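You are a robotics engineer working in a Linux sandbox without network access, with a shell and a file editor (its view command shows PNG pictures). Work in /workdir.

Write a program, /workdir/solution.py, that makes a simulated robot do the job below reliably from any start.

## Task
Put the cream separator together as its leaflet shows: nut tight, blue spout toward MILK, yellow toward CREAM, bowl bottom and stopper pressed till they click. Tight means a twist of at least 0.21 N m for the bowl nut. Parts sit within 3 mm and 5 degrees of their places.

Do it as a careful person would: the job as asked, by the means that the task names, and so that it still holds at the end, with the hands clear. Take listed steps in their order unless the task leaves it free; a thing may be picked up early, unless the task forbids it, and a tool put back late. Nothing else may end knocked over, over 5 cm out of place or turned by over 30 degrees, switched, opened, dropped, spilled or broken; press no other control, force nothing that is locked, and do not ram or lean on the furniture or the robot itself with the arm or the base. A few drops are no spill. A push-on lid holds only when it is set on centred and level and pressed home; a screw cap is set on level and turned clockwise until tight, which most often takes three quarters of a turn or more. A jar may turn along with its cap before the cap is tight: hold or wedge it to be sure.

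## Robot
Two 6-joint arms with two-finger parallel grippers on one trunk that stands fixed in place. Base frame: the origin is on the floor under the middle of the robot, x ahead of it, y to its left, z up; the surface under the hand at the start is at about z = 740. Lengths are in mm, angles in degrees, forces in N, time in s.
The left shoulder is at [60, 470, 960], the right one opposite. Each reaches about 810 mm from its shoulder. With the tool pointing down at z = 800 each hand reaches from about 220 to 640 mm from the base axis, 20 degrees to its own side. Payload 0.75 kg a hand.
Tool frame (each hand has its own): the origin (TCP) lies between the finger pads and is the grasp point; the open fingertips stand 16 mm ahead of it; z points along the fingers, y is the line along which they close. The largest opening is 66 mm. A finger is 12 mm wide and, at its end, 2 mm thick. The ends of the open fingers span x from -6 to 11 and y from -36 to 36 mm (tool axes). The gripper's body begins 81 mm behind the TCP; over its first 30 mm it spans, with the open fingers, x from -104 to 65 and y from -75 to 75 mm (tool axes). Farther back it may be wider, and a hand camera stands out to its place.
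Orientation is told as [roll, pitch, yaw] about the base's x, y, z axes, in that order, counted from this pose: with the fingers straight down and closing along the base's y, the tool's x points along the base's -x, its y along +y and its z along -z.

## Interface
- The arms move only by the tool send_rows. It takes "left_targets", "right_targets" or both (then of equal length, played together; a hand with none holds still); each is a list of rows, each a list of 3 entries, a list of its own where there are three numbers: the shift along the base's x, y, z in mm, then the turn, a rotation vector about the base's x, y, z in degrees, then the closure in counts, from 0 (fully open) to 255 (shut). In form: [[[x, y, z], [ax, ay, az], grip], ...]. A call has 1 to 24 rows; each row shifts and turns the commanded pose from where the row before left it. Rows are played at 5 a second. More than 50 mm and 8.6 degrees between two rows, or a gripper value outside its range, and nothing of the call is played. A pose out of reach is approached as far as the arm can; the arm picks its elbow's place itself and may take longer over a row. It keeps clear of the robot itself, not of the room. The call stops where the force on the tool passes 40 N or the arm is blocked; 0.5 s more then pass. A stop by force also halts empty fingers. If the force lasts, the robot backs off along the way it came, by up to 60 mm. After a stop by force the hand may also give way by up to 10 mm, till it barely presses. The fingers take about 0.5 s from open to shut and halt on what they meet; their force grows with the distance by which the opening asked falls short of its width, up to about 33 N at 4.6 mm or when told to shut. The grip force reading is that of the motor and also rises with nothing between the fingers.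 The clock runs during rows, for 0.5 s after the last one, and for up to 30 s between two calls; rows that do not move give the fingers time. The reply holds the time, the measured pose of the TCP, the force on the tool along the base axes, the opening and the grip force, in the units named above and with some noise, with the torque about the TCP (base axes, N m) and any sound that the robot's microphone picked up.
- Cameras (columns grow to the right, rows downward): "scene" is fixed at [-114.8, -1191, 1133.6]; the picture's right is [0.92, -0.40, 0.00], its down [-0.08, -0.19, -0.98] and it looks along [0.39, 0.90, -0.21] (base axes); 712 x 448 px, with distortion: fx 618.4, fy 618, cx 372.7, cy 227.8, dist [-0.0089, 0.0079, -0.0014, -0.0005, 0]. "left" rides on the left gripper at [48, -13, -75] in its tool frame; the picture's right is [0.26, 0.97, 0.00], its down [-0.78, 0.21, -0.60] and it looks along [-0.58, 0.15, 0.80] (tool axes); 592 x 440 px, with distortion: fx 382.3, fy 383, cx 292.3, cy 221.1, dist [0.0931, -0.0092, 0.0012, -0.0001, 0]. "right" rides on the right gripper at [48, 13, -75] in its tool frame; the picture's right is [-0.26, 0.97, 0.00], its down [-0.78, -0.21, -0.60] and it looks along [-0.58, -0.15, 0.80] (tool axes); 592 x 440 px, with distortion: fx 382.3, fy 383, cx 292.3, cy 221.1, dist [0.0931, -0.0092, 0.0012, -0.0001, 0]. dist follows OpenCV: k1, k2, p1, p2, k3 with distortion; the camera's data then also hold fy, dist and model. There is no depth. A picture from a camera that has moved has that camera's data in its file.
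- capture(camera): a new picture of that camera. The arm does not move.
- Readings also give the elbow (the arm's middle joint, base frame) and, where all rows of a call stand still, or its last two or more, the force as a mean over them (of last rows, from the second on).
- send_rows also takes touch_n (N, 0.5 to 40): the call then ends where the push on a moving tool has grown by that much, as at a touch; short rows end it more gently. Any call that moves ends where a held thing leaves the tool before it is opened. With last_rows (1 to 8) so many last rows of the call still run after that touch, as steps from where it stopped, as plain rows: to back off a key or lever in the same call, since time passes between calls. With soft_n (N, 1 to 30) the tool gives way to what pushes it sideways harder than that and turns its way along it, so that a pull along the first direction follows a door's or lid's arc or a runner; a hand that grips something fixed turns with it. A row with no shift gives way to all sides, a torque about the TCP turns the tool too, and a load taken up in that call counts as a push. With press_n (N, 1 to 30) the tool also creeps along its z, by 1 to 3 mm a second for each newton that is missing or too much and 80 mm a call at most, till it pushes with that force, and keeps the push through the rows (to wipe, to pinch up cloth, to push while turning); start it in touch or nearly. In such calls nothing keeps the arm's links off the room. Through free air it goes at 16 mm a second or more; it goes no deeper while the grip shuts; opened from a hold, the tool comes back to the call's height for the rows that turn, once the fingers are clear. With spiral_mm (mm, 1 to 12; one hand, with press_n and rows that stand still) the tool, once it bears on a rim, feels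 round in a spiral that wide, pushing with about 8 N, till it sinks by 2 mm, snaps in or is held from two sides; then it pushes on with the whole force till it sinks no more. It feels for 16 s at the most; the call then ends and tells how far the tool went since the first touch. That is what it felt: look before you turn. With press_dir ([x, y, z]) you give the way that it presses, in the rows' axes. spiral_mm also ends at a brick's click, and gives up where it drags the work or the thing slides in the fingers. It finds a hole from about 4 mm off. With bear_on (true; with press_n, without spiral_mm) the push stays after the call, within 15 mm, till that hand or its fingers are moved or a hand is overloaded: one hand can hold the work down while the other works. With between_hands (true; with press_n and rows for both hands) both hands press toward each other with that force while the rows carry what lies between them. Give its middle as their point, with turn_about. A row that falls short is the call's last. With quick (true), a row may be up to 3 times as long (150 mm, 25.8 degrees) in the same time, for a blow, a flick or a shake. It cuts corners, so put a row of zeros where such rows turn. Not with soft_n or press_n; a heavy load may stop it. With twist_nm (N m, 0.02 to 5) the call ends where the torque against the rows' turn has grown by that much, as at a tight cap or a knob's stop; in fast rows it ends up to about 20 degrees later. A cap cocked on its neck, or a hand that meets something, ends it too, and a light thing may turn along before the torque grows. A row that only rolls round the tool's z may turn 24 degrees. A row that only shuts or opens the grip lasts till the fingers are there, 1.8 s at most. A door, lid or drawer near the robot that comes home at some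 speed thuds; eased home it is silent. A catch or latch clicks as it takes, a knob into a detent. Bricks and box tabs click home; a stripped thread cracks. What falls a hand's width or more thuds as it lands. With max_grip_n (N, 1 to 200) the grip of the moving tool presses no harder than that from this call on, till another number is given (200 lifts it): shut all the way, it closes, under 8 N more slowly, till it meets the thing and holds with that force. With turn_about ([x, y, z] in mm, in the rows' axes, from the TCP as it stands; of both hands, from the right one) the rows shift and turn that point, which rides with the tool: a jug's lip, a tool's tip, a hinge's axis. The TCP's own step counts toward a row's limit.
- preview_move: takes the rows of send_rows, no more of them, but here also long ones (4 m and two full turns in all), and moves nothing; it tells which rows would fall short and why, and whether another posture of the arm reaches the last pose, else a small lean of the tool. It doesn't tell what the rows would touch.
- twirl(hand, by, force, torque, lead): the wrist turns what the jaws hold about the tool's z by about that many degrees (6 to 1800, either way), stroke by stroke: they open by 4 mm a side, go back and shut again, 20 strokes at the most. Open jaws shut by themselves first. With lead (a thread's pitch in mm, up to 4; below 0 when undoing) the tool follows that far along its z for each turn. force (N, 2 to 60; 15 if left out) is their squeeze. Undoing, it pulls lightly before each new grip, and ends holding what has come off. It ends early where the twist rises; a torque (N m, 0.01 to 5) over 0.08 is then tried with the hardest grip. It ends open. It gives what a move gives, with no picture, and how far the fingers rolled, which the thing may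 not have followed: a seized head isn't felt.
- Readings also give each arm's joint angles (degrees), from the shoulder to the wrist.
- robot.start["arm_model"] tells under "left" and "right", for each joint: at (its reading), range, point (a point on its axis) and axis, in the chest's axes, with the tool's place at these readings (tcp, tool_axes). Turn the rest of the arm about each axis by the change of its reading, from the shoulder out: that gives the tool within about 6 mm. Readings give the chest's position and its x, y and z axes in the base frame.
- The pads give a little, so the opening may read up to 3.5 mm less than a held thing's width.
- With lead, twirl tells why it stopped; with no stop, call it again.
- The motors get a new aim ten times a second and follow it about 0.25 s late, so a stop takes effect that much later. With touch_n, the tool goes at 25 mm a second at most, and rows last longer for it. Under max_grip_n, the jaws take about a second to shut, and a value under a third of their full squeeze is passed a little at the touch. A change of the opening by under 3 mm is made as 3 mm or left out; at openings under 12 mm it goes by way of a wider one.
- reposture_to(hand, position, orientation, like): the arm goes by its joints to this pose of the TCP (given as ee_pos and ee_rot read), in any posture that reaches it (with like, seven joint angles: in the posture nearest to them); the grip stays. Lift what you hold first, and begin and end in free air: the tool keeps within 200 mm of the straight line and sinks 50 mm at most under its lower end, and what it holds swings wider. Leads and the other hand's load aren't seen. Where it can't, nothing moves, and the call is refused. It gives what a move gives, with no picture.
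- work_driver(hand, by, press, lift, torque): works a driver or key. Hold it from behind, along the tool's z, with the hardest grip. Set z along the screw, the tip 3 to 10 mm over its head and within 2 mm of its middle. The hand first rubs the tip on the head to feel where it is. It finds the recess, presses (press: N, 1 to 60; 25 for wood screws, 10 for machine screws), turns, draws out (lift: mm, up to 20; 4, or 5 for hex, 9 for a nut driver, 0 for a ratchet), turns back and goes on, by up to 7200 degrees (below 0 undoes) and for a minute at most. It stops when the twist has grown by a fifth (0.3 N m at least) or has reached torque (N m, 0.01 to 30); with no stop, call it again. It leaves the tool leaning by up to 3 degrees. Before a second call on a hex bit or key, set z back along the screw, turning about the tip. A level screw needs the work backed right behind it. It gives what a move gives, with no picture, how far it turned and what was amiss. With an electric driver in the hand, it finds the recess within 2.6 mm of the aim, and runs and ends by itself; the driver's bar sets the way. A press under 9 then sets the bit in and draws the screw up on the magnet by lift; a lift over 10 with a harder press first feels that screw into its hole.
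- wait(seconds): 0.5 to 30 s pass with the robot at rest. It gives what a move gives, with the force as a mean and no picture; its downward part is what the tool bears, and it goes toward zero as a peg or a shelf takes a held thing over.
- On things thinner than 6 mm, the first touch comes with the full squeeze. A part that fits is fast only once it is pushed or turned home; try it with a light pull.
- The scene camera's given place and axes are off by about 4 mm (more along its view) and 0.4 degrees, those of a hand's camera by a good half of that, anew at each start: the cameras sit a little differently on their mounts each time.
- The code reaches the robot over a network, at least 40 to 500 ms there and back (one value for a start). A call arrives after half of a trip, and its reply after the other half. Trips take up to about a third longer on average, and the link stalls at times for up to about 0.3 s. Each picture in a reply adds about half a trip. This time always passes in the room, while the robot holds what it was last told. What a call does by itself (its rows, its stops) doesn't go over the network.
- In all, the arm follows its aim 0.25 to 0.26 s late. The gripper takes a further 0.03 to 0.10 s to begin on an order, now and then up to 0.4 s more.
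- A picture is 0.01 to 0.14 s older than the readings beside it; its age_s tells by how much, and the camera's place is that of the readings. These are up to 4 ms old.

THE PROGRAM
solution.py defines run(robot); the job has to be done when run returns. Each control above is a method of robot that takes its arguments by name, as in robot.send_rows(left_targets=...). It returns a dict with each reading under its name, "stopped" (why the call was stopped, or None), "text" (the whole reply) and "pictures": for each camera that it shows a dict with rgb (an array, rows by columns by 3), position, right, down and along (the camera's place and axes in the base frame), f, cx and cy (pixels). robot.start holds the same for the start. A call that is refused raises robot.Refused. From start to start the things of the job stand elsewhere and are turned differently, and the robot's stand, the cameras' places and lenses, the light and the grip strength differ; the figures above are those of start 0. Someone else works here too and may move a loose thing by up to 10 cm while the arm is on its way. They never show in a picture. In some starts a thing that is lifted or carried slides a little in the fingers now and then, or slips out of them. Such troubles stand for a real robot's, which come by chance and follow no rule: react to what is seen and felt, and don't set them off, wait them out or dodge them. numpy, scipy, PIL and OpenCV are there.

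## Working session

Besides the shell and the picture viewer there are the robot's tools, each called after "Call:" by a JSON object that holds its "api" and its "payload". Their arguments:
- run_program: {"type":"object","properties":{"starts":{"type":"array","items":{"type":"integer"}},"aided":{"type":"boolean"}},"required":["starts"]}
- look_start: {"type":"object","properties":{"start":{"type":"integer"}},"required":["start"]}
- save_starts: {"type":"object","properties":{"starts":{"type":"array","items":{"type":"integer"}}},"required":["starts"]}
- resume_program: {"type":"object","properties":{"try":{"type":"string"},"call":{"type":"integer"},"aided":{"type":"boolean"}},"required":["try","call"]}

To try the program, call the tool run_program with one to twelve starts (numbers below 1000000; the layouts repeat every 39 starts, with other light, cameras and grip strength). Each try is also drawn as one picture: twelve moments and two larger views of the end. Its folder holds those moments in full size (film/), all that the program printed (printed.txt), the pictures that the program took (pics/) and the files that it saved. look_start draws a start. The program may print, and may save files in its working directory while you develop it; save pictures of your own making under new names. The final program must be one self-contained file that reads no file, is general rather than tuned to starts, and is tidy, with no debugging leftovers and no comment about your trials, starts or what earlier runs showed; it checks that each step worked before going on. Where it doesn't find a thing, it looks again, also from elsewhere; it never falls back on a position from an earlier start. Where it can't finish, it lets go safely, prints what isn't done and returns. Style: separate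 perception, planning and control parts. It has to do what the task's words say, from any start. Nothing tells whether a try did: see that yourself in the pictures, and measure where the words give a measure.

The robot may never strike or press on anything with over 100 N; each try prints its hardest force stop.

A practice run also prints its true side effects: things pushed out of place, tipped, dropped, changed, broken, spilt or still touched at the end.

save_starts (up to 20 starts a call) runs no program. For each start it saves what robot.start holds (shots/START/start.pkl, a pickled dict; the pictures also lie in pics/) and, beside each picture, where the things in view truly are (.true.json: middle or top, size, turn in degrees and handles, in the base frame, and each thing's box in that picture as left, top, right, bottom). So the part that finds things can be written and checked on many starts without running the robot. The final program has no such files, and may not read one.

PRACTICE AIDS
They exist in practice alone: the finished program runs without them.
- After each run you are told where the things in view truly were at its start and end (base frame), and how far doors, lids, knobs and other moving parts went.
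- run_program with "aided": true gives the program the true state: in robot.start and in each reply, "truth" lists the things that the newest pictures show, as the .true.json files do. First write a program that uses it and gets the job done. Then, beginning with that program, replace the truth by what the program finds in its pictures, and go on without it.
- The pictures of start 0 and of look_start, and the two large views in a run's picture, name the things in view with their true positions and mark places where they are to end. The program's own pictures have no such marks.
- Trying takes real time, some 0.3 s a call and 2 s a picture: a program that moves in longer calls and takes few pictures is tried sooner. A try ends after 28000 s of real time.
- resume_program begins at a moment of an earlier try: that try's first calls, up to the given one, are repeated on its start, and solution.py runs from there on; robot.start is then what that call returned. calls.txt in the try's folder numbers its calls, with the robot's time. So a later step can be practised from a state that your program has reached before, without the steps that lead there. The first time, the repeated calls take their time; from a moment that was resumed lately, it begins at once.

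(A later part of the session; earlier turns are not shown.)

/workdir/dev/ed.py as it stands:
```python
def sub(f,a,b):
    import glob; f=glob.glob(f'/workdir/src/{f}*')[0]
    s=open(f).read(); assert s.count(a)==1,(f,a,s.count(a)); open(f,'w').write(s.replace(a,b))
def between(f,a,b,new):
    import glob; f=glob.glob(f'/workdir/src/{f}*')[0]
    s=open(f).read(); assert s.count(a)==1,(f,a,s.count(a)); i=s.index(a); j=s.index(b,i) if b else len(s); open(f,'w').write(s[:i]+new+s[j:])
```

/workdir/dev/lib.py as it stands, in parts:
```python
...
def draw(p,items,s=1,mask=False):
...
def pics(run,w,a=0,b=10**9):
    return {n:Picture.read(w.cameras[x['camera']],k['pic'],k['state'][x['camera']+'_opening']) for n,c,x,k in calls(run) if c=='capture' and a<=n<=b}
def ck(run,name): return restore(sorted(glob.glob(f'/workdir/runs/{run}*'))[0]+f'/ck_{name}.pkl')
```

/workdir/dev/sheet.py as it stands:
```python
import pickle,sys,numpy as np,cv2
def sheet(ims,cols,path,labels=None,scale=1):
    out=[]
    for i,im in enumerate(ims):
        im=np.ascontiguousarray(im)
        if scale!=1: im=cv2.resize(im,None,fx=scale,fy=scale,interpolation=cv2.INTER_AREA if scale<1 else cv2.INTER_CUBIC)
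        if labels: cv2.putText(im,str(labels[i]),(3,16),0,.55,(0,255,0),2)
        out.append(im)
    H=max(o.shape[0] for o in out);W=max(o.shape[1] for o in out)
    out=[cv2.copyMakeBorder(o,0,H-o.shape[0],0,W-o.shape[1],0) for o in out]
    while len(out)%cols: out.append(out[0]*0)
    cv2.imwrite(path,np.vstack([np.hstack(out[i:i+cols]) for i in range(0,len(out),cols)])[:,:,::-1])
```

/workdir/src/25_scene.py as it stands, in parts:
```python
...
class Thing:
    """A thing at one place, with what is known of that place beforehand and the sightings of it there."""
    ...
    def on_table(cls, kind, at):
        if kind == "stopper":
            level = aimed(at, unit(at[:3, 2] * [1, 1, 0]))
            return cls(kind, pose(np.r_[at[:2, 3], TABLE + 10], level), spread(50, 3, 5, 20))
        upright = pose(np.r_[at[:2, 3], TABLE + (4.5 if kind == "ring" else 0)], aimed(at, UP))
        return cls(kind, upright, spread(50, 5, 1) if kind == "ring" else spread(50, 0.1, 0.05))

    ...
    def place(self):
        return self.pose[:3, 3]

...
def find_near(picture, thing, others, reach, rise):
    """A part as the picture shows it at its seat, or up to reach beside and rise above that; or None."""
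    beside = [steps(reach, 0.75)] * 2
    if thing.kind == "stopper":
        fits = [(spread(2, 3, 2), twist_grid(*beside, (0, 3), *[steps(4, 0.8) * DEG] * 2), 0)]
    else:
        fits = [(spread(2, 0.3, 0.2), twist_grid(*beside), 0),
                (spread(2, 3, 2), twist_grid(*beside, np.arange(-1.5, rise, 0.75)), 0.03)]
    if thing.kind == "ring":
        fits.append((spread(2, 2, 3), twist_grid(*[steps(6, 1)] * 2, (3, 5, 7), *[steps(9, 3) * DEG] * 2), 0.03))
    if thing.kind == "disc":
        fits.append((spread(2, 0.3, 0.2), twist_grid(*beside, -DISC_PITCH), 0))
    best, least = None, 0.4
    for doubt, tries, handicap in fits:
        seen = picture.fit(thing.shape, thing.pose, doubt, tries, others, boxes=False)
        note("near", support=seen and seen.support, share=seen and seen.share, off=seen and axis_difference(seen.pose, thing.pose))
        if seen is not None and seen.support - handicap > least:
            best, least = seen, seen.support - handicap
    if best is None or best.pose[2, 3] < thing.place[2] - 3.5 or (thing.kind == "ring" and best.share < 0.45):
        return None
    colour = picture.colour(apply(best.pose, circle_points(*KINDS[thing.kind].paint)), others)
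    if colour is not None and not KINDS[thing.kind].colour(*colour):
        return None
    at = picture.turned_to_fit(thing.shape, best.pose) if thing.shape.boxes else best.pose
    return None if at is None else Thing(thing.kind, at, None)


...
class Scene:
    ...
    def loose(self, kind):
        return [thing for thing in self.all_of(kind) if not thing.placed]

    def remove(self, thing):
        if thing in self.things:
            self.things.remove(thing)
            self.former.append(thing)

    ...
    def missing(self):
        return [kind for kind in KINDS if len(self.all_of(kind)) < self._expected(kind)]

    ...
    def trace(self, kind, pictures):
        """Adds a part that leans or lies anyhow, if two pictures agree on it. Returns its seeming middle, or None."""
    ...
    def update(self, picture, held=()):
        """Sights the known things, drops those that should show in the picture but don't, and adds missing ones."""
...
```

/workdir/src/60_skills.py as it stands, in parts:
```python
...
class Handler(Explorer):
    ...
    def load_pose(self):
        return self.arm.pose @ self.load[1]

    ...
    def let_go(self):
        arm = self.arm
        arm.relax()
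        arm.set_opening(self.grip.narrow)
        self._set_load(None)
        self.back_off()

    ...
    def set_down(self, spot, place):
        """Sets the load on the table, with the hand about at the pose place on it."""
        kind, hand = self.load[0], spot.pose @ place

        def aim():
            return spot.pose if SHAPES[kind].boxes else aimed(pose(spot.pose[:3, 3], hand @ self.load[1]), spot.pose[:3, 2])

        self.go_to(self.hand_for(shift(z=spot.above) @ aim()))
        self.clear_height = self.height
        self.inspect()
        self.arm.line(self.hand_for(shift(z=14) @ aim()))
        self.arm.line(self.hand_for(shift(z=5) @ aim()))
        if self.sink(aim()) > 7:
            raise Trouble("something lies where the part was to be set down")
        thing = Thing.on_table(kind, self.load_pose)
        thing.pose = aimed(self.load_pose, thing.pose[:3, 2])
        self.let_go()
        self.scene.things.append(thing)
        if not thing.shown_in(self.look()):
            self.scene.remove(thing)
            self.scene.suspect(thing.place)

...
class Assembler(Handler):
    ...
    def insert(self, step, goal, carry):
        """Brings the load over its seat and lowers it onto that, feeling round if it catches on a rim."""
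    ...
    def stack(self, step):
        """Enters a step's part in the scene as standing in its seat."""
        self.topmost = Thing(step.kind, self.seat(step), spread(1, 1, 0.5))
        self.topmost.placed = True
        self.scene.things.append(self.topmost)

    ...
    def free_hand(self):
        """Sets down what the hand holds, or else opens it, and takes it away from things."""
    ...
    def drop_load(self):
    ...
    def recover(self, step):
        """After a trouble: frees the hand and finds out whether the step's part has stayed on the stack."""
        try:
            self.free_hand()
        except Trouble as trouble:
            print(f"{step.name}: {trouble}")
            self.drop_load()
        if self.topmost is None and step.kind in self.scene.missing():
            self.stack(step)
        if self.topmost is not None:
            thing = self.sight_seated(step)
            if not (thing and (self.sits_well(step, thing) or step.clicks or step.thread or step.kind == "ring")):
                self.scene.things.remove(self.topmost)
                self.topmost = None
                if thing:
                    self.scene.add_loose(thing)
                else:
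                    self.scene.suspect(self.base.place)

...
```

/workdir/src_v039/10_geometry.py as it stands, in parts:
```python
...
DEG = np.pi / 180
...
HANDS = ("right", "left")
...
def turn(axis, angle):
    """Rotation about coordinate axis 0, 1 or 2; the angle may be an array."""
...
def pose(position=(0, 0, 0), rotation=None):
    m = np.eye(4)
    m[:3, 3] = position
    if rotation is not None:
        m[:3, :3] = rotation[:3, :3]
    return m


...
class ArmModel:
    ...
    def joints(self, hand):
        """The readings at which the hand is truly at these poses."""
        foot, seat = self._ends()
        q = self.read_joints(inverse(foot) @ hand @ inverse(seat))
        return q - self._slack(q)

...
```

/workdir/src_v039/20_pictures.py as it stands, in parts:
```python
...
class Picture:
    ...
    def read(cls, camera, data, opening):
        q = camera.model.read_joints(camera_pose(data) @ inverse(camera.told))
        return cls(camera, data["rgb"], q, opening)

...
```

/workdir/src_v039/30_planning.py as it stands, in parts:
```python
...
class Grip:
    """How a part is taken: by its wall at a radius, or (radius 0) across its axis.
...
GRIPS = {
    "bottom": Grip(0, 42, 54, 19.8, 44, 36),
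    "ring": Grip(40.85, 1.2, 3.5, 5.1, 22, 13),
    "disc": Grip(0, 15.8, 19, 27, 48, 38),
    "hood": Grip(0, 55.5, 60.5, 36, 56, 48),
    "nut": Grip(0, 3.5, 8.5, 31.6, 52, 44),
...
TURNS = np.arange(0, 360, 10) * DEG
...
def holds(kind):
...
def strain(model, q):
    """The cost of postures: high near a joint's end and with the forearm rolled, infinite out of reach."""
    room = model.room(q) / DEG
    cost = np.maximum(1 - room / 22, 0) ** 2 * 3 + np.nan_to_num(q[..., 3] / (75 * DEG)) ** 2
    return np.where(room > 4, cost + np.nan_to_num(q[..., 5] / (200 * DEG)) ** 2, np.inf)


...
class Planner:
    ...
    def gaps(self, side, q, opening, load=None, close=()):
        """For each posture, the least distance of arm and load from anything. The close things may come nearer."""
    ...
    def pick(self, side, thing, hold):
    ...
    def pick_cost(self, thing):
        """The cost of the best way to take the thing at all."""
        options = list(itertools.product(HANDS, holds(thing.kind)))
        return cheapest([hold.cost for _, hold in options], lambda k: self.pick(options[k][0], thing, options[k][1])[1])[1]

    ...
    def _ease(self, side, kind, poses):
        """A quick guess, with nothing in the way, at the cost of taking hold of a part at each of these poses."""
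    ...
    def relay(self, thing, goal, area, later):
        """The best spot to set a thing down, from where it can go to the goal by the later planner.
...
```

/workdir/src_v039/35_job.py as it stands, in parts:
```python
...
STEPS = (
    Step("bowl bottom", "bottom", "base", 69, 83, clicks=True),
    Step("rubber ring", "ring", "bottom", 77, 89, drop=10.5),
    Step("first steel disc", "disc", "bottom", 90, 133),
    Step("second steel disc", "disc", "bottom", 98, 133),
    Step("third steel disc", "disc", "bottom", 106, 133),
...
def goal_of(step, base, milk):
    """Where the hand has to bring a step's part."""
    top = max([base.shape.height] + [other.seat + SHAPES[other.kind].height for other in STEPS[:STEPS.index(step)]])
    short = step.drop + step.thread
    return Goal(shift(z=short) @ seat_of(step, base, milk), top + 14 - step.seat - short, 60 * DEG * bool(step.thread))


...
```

```bash
cd /workdir; awk -F'[][]' '$2>=680 && $2<=730' runs/039_start221/notes.txt | cut -c1-220 | grep -v "^\[[0-9]*\] \(down\|near\)" | head -30; ls runs/039_start221/*.jpg | tail -5; cat dev/ns.py
```

```text
[681] before grip there=True fresh=True s=0.67 share=0.88 off=[-0.02 -0.    0.01 -0.   -0.    0.  ] votes=0.00
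[684] before grip there=True fresh=True s=0.62 share=0.96 off=[-0.01 -0.06 -0.   -0.   -0.    0.  ] votes=0.00
[687] at grip miss=[ 0.27  0.21  0.54  0.16 -0.28 -0.17]
[688] closed miss=[ 0.38  0.34  0.24  0.25 -0.37 -0.07] opening=10.80 width=11.80 f=[0.5 0.2 7.3]
[690] held scores=[0.55 0.52] moved=[ 0.05  0.05  0.08 -0.88 -0.22  0.  ]
[691] DROP kind=float at=[453.62 -93.42 265.05] axis=[-0.25 -0.09  0.96] base=[420.32 -98.2 ]
[694] TROUBLE why=dropped by the test
[701] seated off=None
[703] seated off=None
[705] seated off=None
[705] search missing=['float'] spot=[ 430. -195.  745.]
[707] searched missing=['float']
[707] astray s=[]
[707] search missing=['float'] spot=[330. -70. 745.]
[710] searched missing=['float']
[710] astray s=[]
[712] plan direct=inf relay=None side=None tilt=None
[712] TROUBLE why=no arm can bring the part to its place
[713] plan direct=inf relay=None side=None tilt=None
[713] TROUBLE why=no arm can bring the part to its place
[714] plan direct=inf relay=None side=None tilt=None
[714] TROUBLE why=no arm can bring the part to its place
[715] plan direct=inf relay=None side=None tilt=None
[715] TROUBLE why=no arm can bring the part to its place
[716] plan direct=inf relay=None side=None tilt=None
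[716] TROUBLE why=no arm can bring the part to its place
[717] plan direct=inf relay=None side=None tilt=None
[717] TROUBLE why=no arm can bring the part to its place
[718] plan direct=inf relay=None side=None tilt=None
[718] TROUBLE why=no arm can bring the part to its place
runs/039_start221/n0701_seated.jpg
runs/039_start221/n0703_seated.jpg
runs/039_start221/n0705_seated.jpg
runs/039_start221/n0707_searched.jpg
runs/039_start221/n0710_searched.jpg
import sys,glob,cv2,os
from sheet import sheet
d=sorted(glob.glob(f'/workdir/runs/{sys.argv[1]}*'))[0]; fs=[]
for a in sys.argv[2:]: fs+=sorted(glob.glob(f'{d}/n{int(a):04d}*.jpg')) if a.isdigit() else sorted(glob.glob(f'{d}/n*{a}*.jpg'))
n=len(fs); sheet([cv2.imread(f)[:,:,::-1] for f in fs],min(n,3 if n<10 else 4),'/workdir/pics/ns.png',[os.path.basename(f)[1:-4] for f in fs],1 if n<7 else .8 if n<10 else .65)
```

```bash
cd /workdir; cat runs/039_start213/printed.txt | uniq -c; awk -F'[][]' '$2>=200 && $2<=470' runs/039_start213/notes.txt | cut -c1-200 | grep -v "^\[[0-9]*\] \(down\|room\|held\|before\|at grip\)" | head -90; python dev/ns.py 039_start213 203 254 310 380
```

```text
      1 first steel disc: the fingers closed to 0.0 mm
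      1 second steel disc: dropped by the test
      1 third steel disc: dropped by the test
      1 brass disc: dropped by the test
      1 brass disc: the part doesn't show in its seat
      1 yellow spout: dropped by the test
      1 float chamber: the part stands askew in its seat
      4 float: the part stands askew in its seat
      3 milk can: the part stands askew in its seat
      1 The separator is put together.
[203] near support=0.67 share=0.64 off=[ 0.29  0.55 -0.09 -0.18 -0.14  0.  ]
[203] near support=0.67 share=0.64 off=[ 0.31  0.56 -0.12 -0.38 -0.3   0.  ]
[203] seated off=[ 0.29  0.55 -0.09 -0.18 -0.14 -0.  ]
[203] checkpoint step3 call=203 t=768.41
[203] ==== second steel disc 
[203] plan direct=4.31 relay=0.02 side=left tilt=30.00
[203] move kind=disc start=[458.65 142.72 739.99] to=[288.43  12.4  740.  ] side=left cost=0.00
[215] closed miss=[ 0.23 -0.86  1.82 -0.02 -0.05 -0.1 ] opening=25.70 width=27 f=[ 1.3 -1.2  0.5]
[222] in miss=[-0.73 -1.53  0.   -0.23  0.04 -0.1 ] f=[-0.6  0.7  5.9]
[229] plan direct=0.01 relay=False side=right tilt=0.00
[241] closed miss=[-0.28  1.02 -0.46  0.21 -0.09 -0.1 ] opening=25.10 width=27 f=[ 0.6 -0.5  3.3]
[244] DROP kind=disc at=[361.66 -13.47 114.55] axis=[-0.1  -0.06  0.99] base=[ 418.41 -103.45]
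[245] reply heard=thud
[247] TROUBLE why=dropped by the test
[254] near support=0.18 share=0.15 off=[-1.73  1.46  0.01 -0.   -0.01  0.  ]
[254] near support=0.58 share=0.11 off=[-2.92  1.03 -1.77 -0.59 -2.17  0.  ]
[254] seated off=[-2.92  1.03 -1.77 -0.59 -2.17  0.  ]
[255] near support=0.19 share=0.14 off=[-1.77  1.53  0.   -0.01 -0.    0.  ]
[255] near support=0.54 share=0.10 off=[-2.72  1.   -1.75 -1.38 -1.6   0.  ]
[255] seated off=[-2.72  1.   -1.75 -1.38 -1.6   0.  ]
[255] checkpoint step4 call=255 t=838.79
[255] ==== third steel disc 
[255] plan direct=4.38 relay=0.02 side=left tilt=30.00
[255] move kind=disc start=[433.13 288.31 740.01] to=[288.43  12.4  740.  ] side=left cost=0.00
[265] closed miss=[ 1.12 -0.52 -0.18 -0.16 -0.2   0.03] opening=25.40 width=27 f=[-1.7  0.6  0.7]
[272] in miss=[ 0.74 -1.09 -0.02  0.01  0.09 -0.06] f=[-2.2  2.1  2.6]
[279] plan direct=0.02 relay=False side=right tilt=0.00
[290] closed miss=[-0.28  0.48  0.53  0.1   0.16  0.01] opening=25.40 width=27 f=[ 0.1 -0.5  5.1]
[298] entry miss=[-0.24 -0.2   0.78  0.26  0.06 -0.04] f=[0.5 0.9 1. ]
[299] in miss=[ 0.74 -0.47 -1.18  0.07 -0.17 -0.09] f=[0.3 0.5 0.1]
[300] DROP kind=disc at=[ 419.64 -103.71  117.82] axis=[0. 0. 1.] base=[ 418.38 -103.31]
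[303] TROUBLE why=dropped by the test
[310] near support=0.43 share=0.71 off=[-1.5  -1.23 -0.43  0.    0.28 -0.  ]
[310] near support=0.50 share=0.70 off=[-0.97 -0.77 -1.17 -1.02  1.91  0.  ]
[310] seated off=[-0.97 -0.77 -1.17 -1.02  1.91 -0.  ]
[311] near support=0.33 share=0.70 off=[-0.71 -0.84 -0.38 -0.16  0.43  0.  ]
[311] near support=0.50 share=0.69 off=[-0.81 -0.5  -1.69 -1.52  1.7   0.  ]
[311] seated off=[-0.81 -0.5  -1.69 -1.52  1.7   0.  ]
[311] checkpoint step5 call=311 t=915.33
[311] ==== brass disc 
[311] plan direct=4.15 relay=0.28 side=left tilt=30.00
[311] move kind=disc start=[584.38 299.98 740.02] to=[288.43  12.4  740.  ] side=left cost=0.26
[323] closed miss=[ 2.4  -0.12  3.5  -0.02 -0.3   0.17] opening=25.40 width=27 f=[-1.1  0.2 -0.1]
[330] in miss=[-0.76 -0.72  0.83 -0.23 -0.06 -0.25] f=[ 0.9 -0.4  1.2]
[331] DROP kind=disc at=[287.65  11.83   0.03] axis=[-0.  0.  1.] base=[ 418.46 -103.21]
[334] TROUBLE why=dropped by the test
[343] in miss=[ 0.3   0.22  0.49 -0.14  0.    0.33] f=[-0.1 -0.7  0.9]
[350] plan direct=0.02 relay=False side=right tilt=0.00
[361] closed miss=[-0.15 -0.06 -0.84 -0.01  0.08 -0.05] opening=25.40 width=27 f=[0.3 0.5 9. ]
[370] entry miss=[ 0.69  0.29 -0.97 -0.08  0.03 -0.08] f=[-3.5 -3.6 -1.9]
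[371] in miss=[-0.28 -0.31 -0.48 -0.07  0.05  0.07] f=[-0.4  0.2  1.1]
[372] in miss=[ 0.59 -0.84  6.99  0.02 -0.01 -0.06] f=[-0.1  0.2  0.5]
[373] in miss=[ 0.28 -0.77 -0.74  0.1  -0.06  0.01] f=[ 1.3 -0.2  1.6]
[380] near support=0.28 share=0.76 off=[-1.11 -0.81 -0.41 -0.05  0.11  0.  ]
[380] near support=0.42 share=0.75 off=[ 0.13 -0.31 -5.32 -0.53 -0.67  0.  ]
[380] seated off=None
[382] near support=0.24 share=0.83 off=[ 1.79 -1.56 -0.14 -0.02  0.06  0.  ]
[382] near support=0.54 share=0.80 off=[ 0.37  0.24 -7.8   0.43 -0.22  0.  ]
[382] seated off=None
[384] near support=0.19 share=0.83 off=[ 0.99  1.51  0.06  0.07 -0.    0.  ]
[384] near support=0.51 share=0.80 off=[ 0.41  0.49 -7.43  0.7   0.53 -0.  ]
[384] seated off=None
[384] TROUBLE why=the part doesn't show in its seat
[386] near support=0.21 share=0.83 off=[ 1.35  2.09  0.    0.01  0.   -0.  ]
[386] near support=0.51 share=0.79 off=[ 0.46  0.48 -7.46  0.82  0.47 -0.  ]
[386] seated off=None
[388] near support=0.23 share=0.84 off=[ 1.78 -1.59 -0.16 -0.01  0.06  0.  ]
[388] near support=0.53 share=0.80 off=[ 0.23  0.14 -7.46  0.37 -0.24  0.  ]
[388] seated off=None
[390] near support=0.26 share=0.83 off=[-2.1   0.03 -0.09  0.04 -0.01  0.  ]
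[390] near support=0.55 share=0.79 off=[ 0.24  0.21 -7.78 -0.12 -0.12  0.  ]
[390] seated off=None
[390] search missing=['disc'] spot=[ 430. -195.  745.]
[392] searched missing=['disc']
[392] astray s=[]
[392] search missing=['disc'] spot=[430.   5. 745.]
[394] searched missing=[]
[394] plan direct=0.17 relay=False side=right tilt=0.00
[403] closed miss=[ 1.47  1.45 -0.42  0.19 -0.1  -0.37] opening=25.40 width=27 f=[-2.5 -3.4  0.6]
[411] entry miss=[-0.39 -0.41  0.45 -0.18  0.05  0.17] f=[0.3 0.1 1.2]
[412] in miss=[ 0.2  -0.53 -1.65  0.13 -0.05 -0.03] f=[1.4 0.4 1.5]
[413] in miss=[ 0.25 -0.8   3.83  0.14 -0.04 -0.05] f=[ 1.5 -0.1  2.1]
[414] in miss=[ 0.65 -0.37 -0.27  0.1  -0.27 -0.32] f=[ 0.7 -0.6 10.7]
[421] near support=0.59 share=0.75 off=[ 0.16  0.91  0.38 -0.06 -0.12  0.  ]
[421] near support=0.59 share=0.75 off=[ 0.09  0.84  0.65 -0.19 -0.15  0.  ]
[421] seated off=[ 0.16  0.91  0.38 -0.06 -0.12 -0.  ]
[421] checkpoint step6 call=421 t=1075.16
[421] ==== bowl hood 
[421] plan direct=4.81 relay=0.79 side=left tilt=35.00
[421] move kind=hood start=[580.88 184.1  739.98] to=[288.43  12.4  740.  ] side=left cost=0.78
```

View /workdir/pics/ns.png

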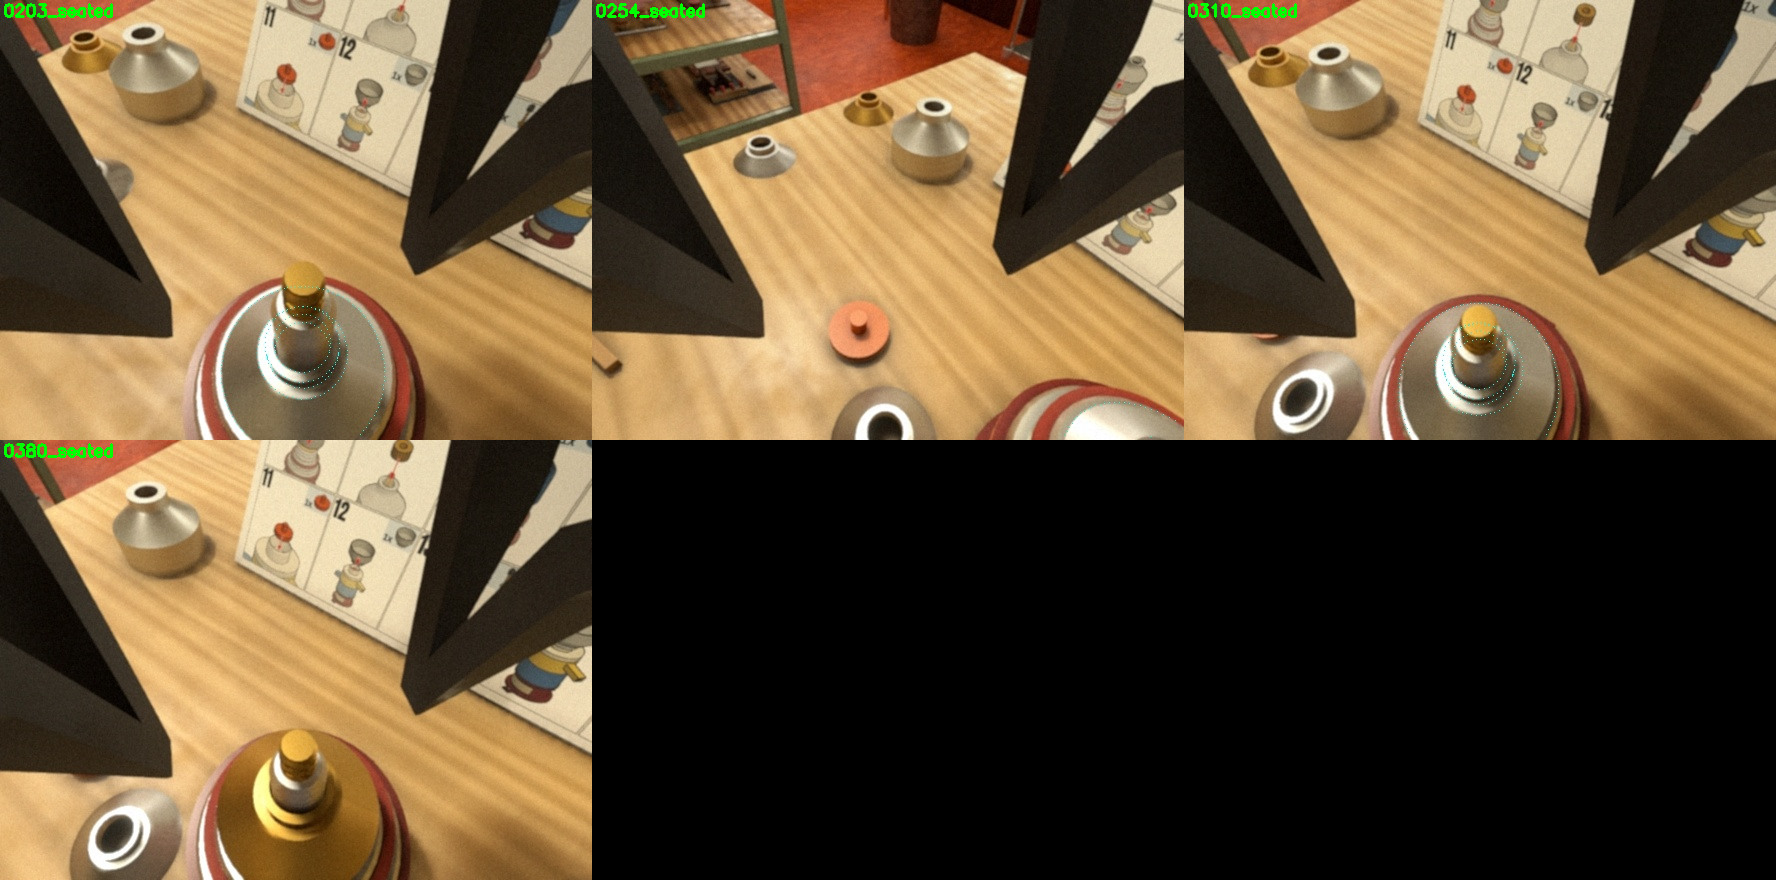

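```bash
cd /workdir; python - <<'E'
import glob,re,collections,numpy as np
S=collections.defaultdict(list)
for f in glob.glob('runs/03[3679]*/notes.txt'):
    k=None; last=[]
    for l in open(f):
        if (m:=re.match(r'\[\d+\] ==== (.*)',l)): k=m[1].strip()
        if (m:=re.match(r'\[(\d+)\] near support=([\d.]+) share=([\d.]+)',l)): last.append((float(m[2]),float(m[3])))
        if (m:=re.match(r'\[(\d+)\] seated off=(.*)',l)):
            if m[2]!='None': S[k].append((max(last)[1],max(last)[0],f[5:17],m[1]))
            last=[]
for k,v in S.items():
    v.sort(); print(k,len(v),'share',np.percentile([x[0] for x in v],[0,2,10,50]),'support',np.percentile([x[1] for x in v],[0,2,10,50]),v[:3])
E
```

```text
bowl bottom 46 share [0.51  0.582 0.645 0.72 ] support [0.51  0.519 0.555 0.62 ] [(0.51, 0.58, '039_start217', '62'), (0.59, 0.61, '036_start164', '91'), (0.63, 0.62, '036_start180', '67')]
rubber ring 56 share [0.47  0.481 0.51  0.63 ] support [0.61  0.632 0.675 0.74 ] [(0.47, 0.87, '037_start199', '125'), (0.48, 0.72, '033_start132', '112'), (0.49, 0.71, '037_start199', '147')]
first steel disc 47 share [0.59   0.5992 0.622  0.66  ] support [0.45   0.5052 0.572  0.67  ] [(0.59, 0.64, '039_start217', '134'), (0.6, 0.65, '036_start177', '134'), (0.6, 0.66, '039_start217', '135')]
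second steel disc 46 share [0.1   0.109 0.63  0.66 ] support [0.44  0.53  0.59  0.655] [(0.1, 0.54, '039_start213', '255'), (0.11, 0.58, '039_start213', '254'), (0.61, 0.65, '036_start180', '215')]
third steel disc 51 share [0.48 0.48 0.69 0.71] support [0.44 0.45 0.55 0.65] [(0.48, 0.68, '039_start211', '186'), (0.48, 0.69, '039_start211', '185'), (0.66, 0.63, '037_start199', '305')]
brass disc 46 share [0.66  0.669 0.7   0.74 ] support [0.55  0.559 0.6   0.665] [(0.66, 0.67, '033_start117', '304'), (0.67, 0.71, '039_start215', '311'), (0.67, 0.71, '039_start215', '312')]
bowl hood 44 share [0.5   0.5   0.503 0.615] support [0.48  0.566 0.623 0.715] [(0.5, 0.48, '037_start200', '379'), (0.5, 0.66, '033_start142', '461'), (0.5, 0.67, '039_start217', '384')]
bowl nut 553 share [0.65   0.7004 0.88   0.94  ] support [0.41 0.43 0.44 0.5 ] [(0.65, 0.64, '039_start214', '516'), (0.65, 0.64, '039_start214', '554'), (0.66, 0.64, '039_start214', '518')]
blue spout 45 share [0.24   0.2488 0.27   0.31  ] support [0.43   0.5444 0.59   0.64  ] [(0.24, 0.65, '036_start186', '543'), (0.25, 0.63, '036_start175', '540'), (0.26, 0.62, '039_start215', '545')]
yellow spout 46 share [0.31 0.31 0.33 0.36] support [0.63  0.657 0.67  0.74 ] [(0.31, 0.72, '036_start164', '836'), (0.31, 0.81, '033_start121', '695'), (0.33, 0.63, '039_start214', '823')]
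float chamber 51 share [0.72 0.72 0.74 0.83] support [0.53 0.57 0.65 0.71] [(0.72, 0.67, '033_start130', '606'), (0.72, 0.68, '036_start164', '891'), (0.73, 0.65, '036_start164', '862')]
float 52 share [0.56  0.58  0.641 0.915] support [0.68  0.68  0.691 0.78 ] [(0.56, 0.87, '036_start183', '695'), (0.58, 0.81, '033_start126', '676'), (0.58, 0.86, '036_start180', '773')]
milk can 51 share [0.3  0.48 0.51 0.54] support [0.69 0.69 0.73 0.82] [(0.3, 0.69, '033_start142', '837'), (0.48, 0.87, '033_start130', '664'), (0.49, 0.83, '039_start215', '652')]
stopper 79 share [0.24   0.2856 0.378  0.62  ] support [0.57 0.58 0.62 0.68] [(0.24, 0.66, '033_start130', '707'), (0.28, 0.75, '033_start117', '920'), (0.29, 0.71, '036_start164', '1061')]
```

```bash
cd /workdir; python - <<'E'
exec(open('dev/ed.py').read())
sub('25','''    if best is None or best.pose[2, 3] < thing.place[2] - 3.5 or (thing.kind == "ring" and best.share < 0.45):
''','''    in_view = 0.45 if thing.kind in ("ring", "disc") else 0.22
    if best is None or best.share < in_view or best.pose[2, 3] < thing.place[2] - 3.5:
''')
sub('60','''        self.let_go()
        self.stack(step)
''','''        try:
            self.let_go()
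        finally:
            self.stack(step)
''')
sub('60','''        try:
            self.free_hand()
        except Trouble as trouble:
            print(f"{step.name}: {trouble}")
            self.drop_load()
        if self.topmost is None and step.kind in self.scene.missing():
''','''        over_seat = self.load and np.linalg.norm((self.load_pose[:3, 3] - self.base.place)[:2]) < 45
        try:
            self.free_hand()
        except Trouble as trouble:
            print(f"{step.name}: {trouble}")
            self.drop_load()
        if self.topmost is None and over_seat and step.kind in self.scene.missing():
''')
E
cat > dev/t76.py <<'E'
from lib import *
w=ck('039_start221','step11')
print(w.base.place,[(t.kind,t.place.round()) for t in w.scene.fixtures+w.scene.things if not t.placed])
f=w.scene.loose('float')[0]; w.scene.things.remove(f)
t=Thing.on_table('float',pose([598,-32,740])); w.scene.things.append(t)
pl=w.planner
for side in HANDS:
  model=w.cameras[side].model
  for tilt in (20,30,40,45,50,55,60,65,70):
    GRIPS['float']=Grip(0,12,18,11.8,32,20,(tilt,)); holds.cache_clear()
    h=holds('float')[0]
    hands=t.pose@turn(2,TURNS)@h.hand
    q=model.joints(hands); ok=np.isfinite(strain(model,q))
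    g=pl.gaps(side,q[ok],32,close=[t]) if ok.any() else []
    print(side,tilt,round(pl.pick(side,t,h)[1],1),[(int(a),round(b)) for a,b in zip(TURNS[ok]/DEG,g)])
E
cd dev; python t76.py
```

```text
[420.33 -98.18 739.98] [('leaflet', array([628., -98., 740.])), ('rest', array([292., 186., 740.])), ('float', array([ 474., -431.,  740.])), ('can', array([ 612., -422.,  740.])), ('holder', array([260., -99., 740.])), ('stopper', array([ 361., -360.,  751.]))]
right 20 inf []
right 30 inf []
right 40 inf [(20, -39), (29, -36), (40, -21), (50, 0), (59, 9)]
right 45 2.8 [(10, -48), (20, -49), (29, -49), (40, -28), (50, -3), (59, 9), (70, 7)]
right 50 4.1 [(10, -43), (20, -40), (29, -44), (50, -5), (59, 9), (70, 5)]
right 55 inf [(10, -42), (20, -44), (50, -4), (59, 6), (70, 3)]
right 60 inf [(10, -44), (20, -45), (29, -45), (50, -7), (59, 3), (70, 0)]
right 65 inf [(10, -46), (20, -53), (29, -44), (50, -16), (59, 3)]
right 70 inf [(20, -53), (29, -47), (50, -21), (59, -4)]
left 20 inf []
left 30 inf []
left 40 inf []
left 45 inf []
left 50 inf []
left 55 inf []
left 60 inf []
left 65 inf []
left 70 inf []
```

```bash
cd /workdir/dev; cat > t76.py <<'E'
from lib import *
w=ck('039_start221','step11')
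f=w.scene.loose('float')[0]; w.scene.remove(f)
P=pics('039_start221',w,706,713)
for n,p in P.items():
    w.scene.update(p); print(n,[t.pose[:3,2:].T.round(2) for t in w.scene.loose('float')])
    if not w.scene.loose('float'): print(w.scene.trace('float',[p]))
t=w.scene.loose('float')[0]
pl=w.planner; goal=goal_of(STEPS[11],w.base,w.milk)
print(pl.pick_cost(t)); t0=time.time(); r=pl.relay(t,goal,w.area,pl); print(r and r[0],time.time()-t0)
print({side: pl._ease(side,'float',t.pose[None]) for side in HANDS})
sheet([draw(p,[(t.shape,t.pose)]) for p in P.values()],3,'/workdir/pics/a.png')
E
python t76.py
```

```text
707 []
None
710 []
None
712 [array([[ -0.  ,  -0.  ,   1.  ],
       [598.44, -28.31, 740.  ]])]
inf
None 1.4685964584350586
{'right': array([3.61]), 'left': array([5.62])}
```

View /workdir/pics/a.png

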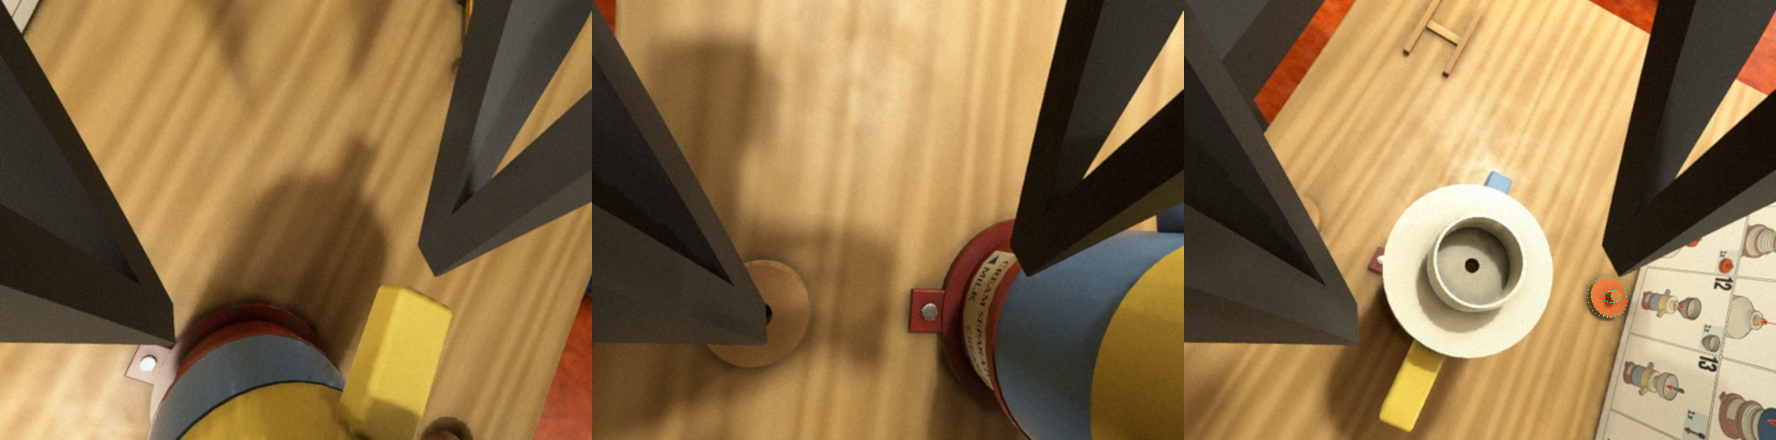

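```bash
cd /workdir/dev; cat t61.py; python t61.py 026 033 036 037 039 2>&1 | cut -c1-170 | tail -60; grep -h DROP ../runs/039*/notes.txt | awk '{print $3}' | sort | uniq -c
```

```text
from lib import *
# where slips came: hand path of the stopped call
for d in sorted(glob.glob('/workdir/runs/0[23][3567]_*')):
    run=os.path.basename(d); C=calls(run); L=open(d+'/notes.txt').read().split('\n')
    for n,c,a,k in C:
        if c=='send_rows' and k['stopped'] and 'left the tool' in k['stopped']:
            s='right' if 'right_targets' in a else 'left'
            step=[l for l in L if '] ====' in l and int(l[1:l.index(']')])<=n][-1].split('==== ')[1]
            print(run,step,n,k['stopped'][11:17],'of',len(a[s+'_targets']),np.array(k[s+'_ee_pos'])-[0,0,740],k.get('heard'))
023_start2 blue spout  595 row 5  of 24 [ 320.7 -324.   151.9] None
025_start18 stopper  1010 row 13 of 24 [ 488.3 -303.6  249.7] None
025_start3 yellow spout  2032 row 1  of 4 [ 424.5 -145.8  197.6] None
025_start34 float chamber  1328 row 5  of 19 [ 500.2 -434.6  136.5] None
025_start8 second steel disc  225 row 11 of 11 [342.2  46.6  64.4] None
026_start106 second steel disc  213 row 1  of 4 [ 425.1 -101.3  194.7] None
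026_start110 first steel disc  154 row 4  of 4 [ 586.9 -354.6   55.7] None
026_start110 second steel disc  237 row 5  of 14 [427.8 -24.7 166.9] thud
026_start116 rubber ring  111 row 9  of 23 [454.3  63.1 177.7] None
033_start117 second steel disc  161 row 5  of 17 [450.6 156.1 125.6] None
033_start117 brass disc  248 row 7  of 16 [500.8  82.9 185. ] thud
033_start142 third steel disc  264 row 4  of 4 [569.9 210.2  58.5] None
033_start142 third steel disc  296 row 12 of 12 [340.  -26.8  69.8] None
033_start142 blue spout  657 row 4  of 4 [ 546.1 -187.5   56.6] None
036_start164 milk can  969 row 7  of 21 [ 624.2 -305.9  206.1] thud
036_start175 third steel disc  242 row 1  of 14 [300.3 -62.7  61.7] None
036_start182 blue spout  614 row 7  of 24 [ 333.1 -248.5  179.5] None
036_start182 blue spout  651 row 4  of 24 [ 344.1 -276.2  148.9] None
036_start182 stopper  818 row 20 of 24 [ 559.3 -293.7  410.7] thud
036_start183 stopper  818 row 11 of 24 [349.4 160.4 175. ] thud
036_start186 blue spout  487 row 4  of 4 [ 283.4 -281.2  101.1] None
036_start191 first steel disc  146 row 4  of 4 [402.9   1.4  58.5] None
037_start196 bowl hood  271 row 7  of 17 [516.6  27.7 215.6] None
037_start196 bowl hood  306 row 6  of 12 [514.5 -17.9 242. ] thud
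037_start196 blue spout  558 row 3  of 3 [394.1 -90.6 153.9] None
037_start196 yellow spout  667 row 3  of 3 [428.2 -99.7 198.2] None
037_start197 bowl nut  379 row 4  of 4 [ 560.6 -165.    45.9] None
037_start197 blue spout  586 row 4  of 4 [ 283.8 -370.3   99.9] None
037_start199 brass disc  318 row 6  of 8 [327.8  91.6  64.4] None
037_start199 brass disc  379 row 6  of 15 [380.4  13.7 189.7] thud
037_start199 blue spout  755 row 16 of 24 [ 357.6 -233.   202.9] None
037_start201 rubber ring  76 row 14 of 14 [ 443.4 -181.6  195.8] thud
037_start206 blue spout  584 row 4  of 4 [ 419.4 -161.5  216.3] None
037_start207 stopper  706 row 10 of 23 [ 536.7 -332.3  252.9] thud, thud
      3 kind=blue
      3 kind=bottom
      1 kind=can
      1 kind=chamber
     18 kind=disc
      1 kind=float
      2 kind=hood
      3 kind=nut
      2 kind=ring
      3 kind=stopper
      1 kind=yellow
```

```bash
cd /workdir; grep -n "DROP" runs/039_start21[79]/notes.txt | cut -c1-200; awk -F'[][]' '$2>=729 && $2<=790' runs/039_start219/notes.txt | cut -c1-200 | grep -v "^\[[0-9]*\] \(down\|near\)" | head -50; ls runs/039_start219/film runs/039_start217/*.jpg | tail -22
```

```text
runs/039_start217/notes.txt:68:[124] DROP kind=disc at=[ 421.48 -102.05  131.55] axis=[ 0. -0.  1.] base=[ 422.21 -103.42]
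runs/039_start217/notes.txt:86:[148] DROP kind=disc at=[388.86  98.45  26.72] axis=[0. 0. 1.] base=[ 422.25 -103.25]
runs/039_start217/notes.txt:313:[566] DROP kind=blue at=[ 286.9  -143.02  186.49] axis=[-0.01 -0.21  0.98] base=[ 422.37 -103.21]
runs/039_start219/notes.txt:95:[160] DROP kind=disc at=[585.31  79.17  64.67] axis=[-0.02  0.05  1.  ] base=[467.09 -56.38]
runs/039_start219/notes.txt:146:[253] DROP kind=disc at=[557.56   3.88 123.06] axis=[-0.02  0.12  0.99] base=[466.94 -56.31]
runs/039_start219/notes.txt:264:[449] DROP kind=nut at=[360.64   2.49  13.76] axis=[0. 0. 1.] base=[466.81 -56.32]
runs/039_start219/notes.txt:403:[729] DROP kind=blue at=[ 427.28 -110.98  199.6 ] axis=[-0.01 -0.05  1.  ] base=[466.77 -56.31]
[729] DROP kind=blue at=[ 427.28 -110.98  199.6 ] axis=[-0.01 -0.05  1.  ] base=[466.77 -56.31]
[732] TROUBLE why=dropped by the test
[739] seated off=None
[741] seated off=None
[743] seated off=None
[743] search missing=['blue'] spot=[ 405. -145.  745.]
[745] gone kind=yellow s=0.10 share=0.86
[745] searched missing=['blue']
[745] astray s=[]
[745] search missing=['blue'] spot=[ 530. -120.  745.]
[747] searched missing=['blue']
[747] astray s=[]
[749] gone kind=stopper s=0.21 share=0.76
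[749] astray s=[]
[751] astray s=[]
[753] astray s=[]
[756] astray s=[]
[756] search missing=['blue'] spot=[ 505. -320.  745.]
[758] searched missing=['blue']
[758] astray s=[]
[758] search missing=['blue'] spot=[ 305. -195.  745.]
[760] searched missing=['blue']
[760] astray s=[]
[760] search missing=['blue'] spot=[ 605. -245.  745.]
[762] searched missing=['blue']
[762] astray s=[]
[762] search missing=['blue'] spot=[680. 305. 745.]
[765] searched missing=['blue']
[765] astray s=[]
[765] search missing=['blue'] spot=[ 330. -320.  745.]
[768] searched missing=['blue']
[768] astray s=[]
[768] search missing=['blue'] spot=[280. 105. 745.]
[771] searched missing=['blue']
[771] astray s=[]
[771] search missing=['blue'] spot=[505. 255. 745.]
[773] searched missing=['blue']
[773] astray s=[]
[773] search missing=['blue'] spot=[ 480. -420.  745.]
[776] searched missing=['blue']
[776] astray s=[]
[776] search missing=['blue'] spot=[230.   5. 745.]
[778] searched missing=['blue']
[778] astray s=[]
[778] search missing=['blue'] spot=[705. 155. 745.]
[781] searched missing=['blue']
[781] astray s=[]
[781] search missing=['blue'] spot=[405. 280. 745.]
[783] searched missing=['blue']
[783] astray s=[]
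runs/039_start217/n0576_seated.jpg
runs/039_start217/n0578_seated.jpg
runs/039_start217/n0580_seated.jpg
runs/039_start217/n0582_gone.jpg
runs/039_start217/n0582_searched.jpg
runs/039_start217/n0585_searched.jpg
runs/039_start217/n0588_astray.jpg
runs/039_start217/n0594_astray.jpg

runs/039_start219/film:
00_0s.png
01_79s.png
02_154s.png
03_247s.png
04_391s.png
05_542s.png
06_828s.png
07_1082s.png
08_1338s.png
09_1652s.png
10_1931s.png
11_2291s.png
```

```bash
cd /workdir; python - <<'E'
import sys; sys.path.insert(0,'dev')
from sheet import sheet
import cv2,glob
fs=['runs/039_start219/n0768_searched.jpg','runs/039_start219/n0760_searched.jpg','runs/039_start219/n0758_searched.jpg','runs/039_start217/n0588_astray.jpg','runs/039_start217/n0594_astray.jpg']+sorted(glob.glob('runs/039_start218/n*astray.jpg'))[:1]
sheet([cv2.imread(f)[:,:,::-1] for f in fs],3,'pics/a.png',[f[5:] for f in fs],1)
E
```

```text
(no output)
```

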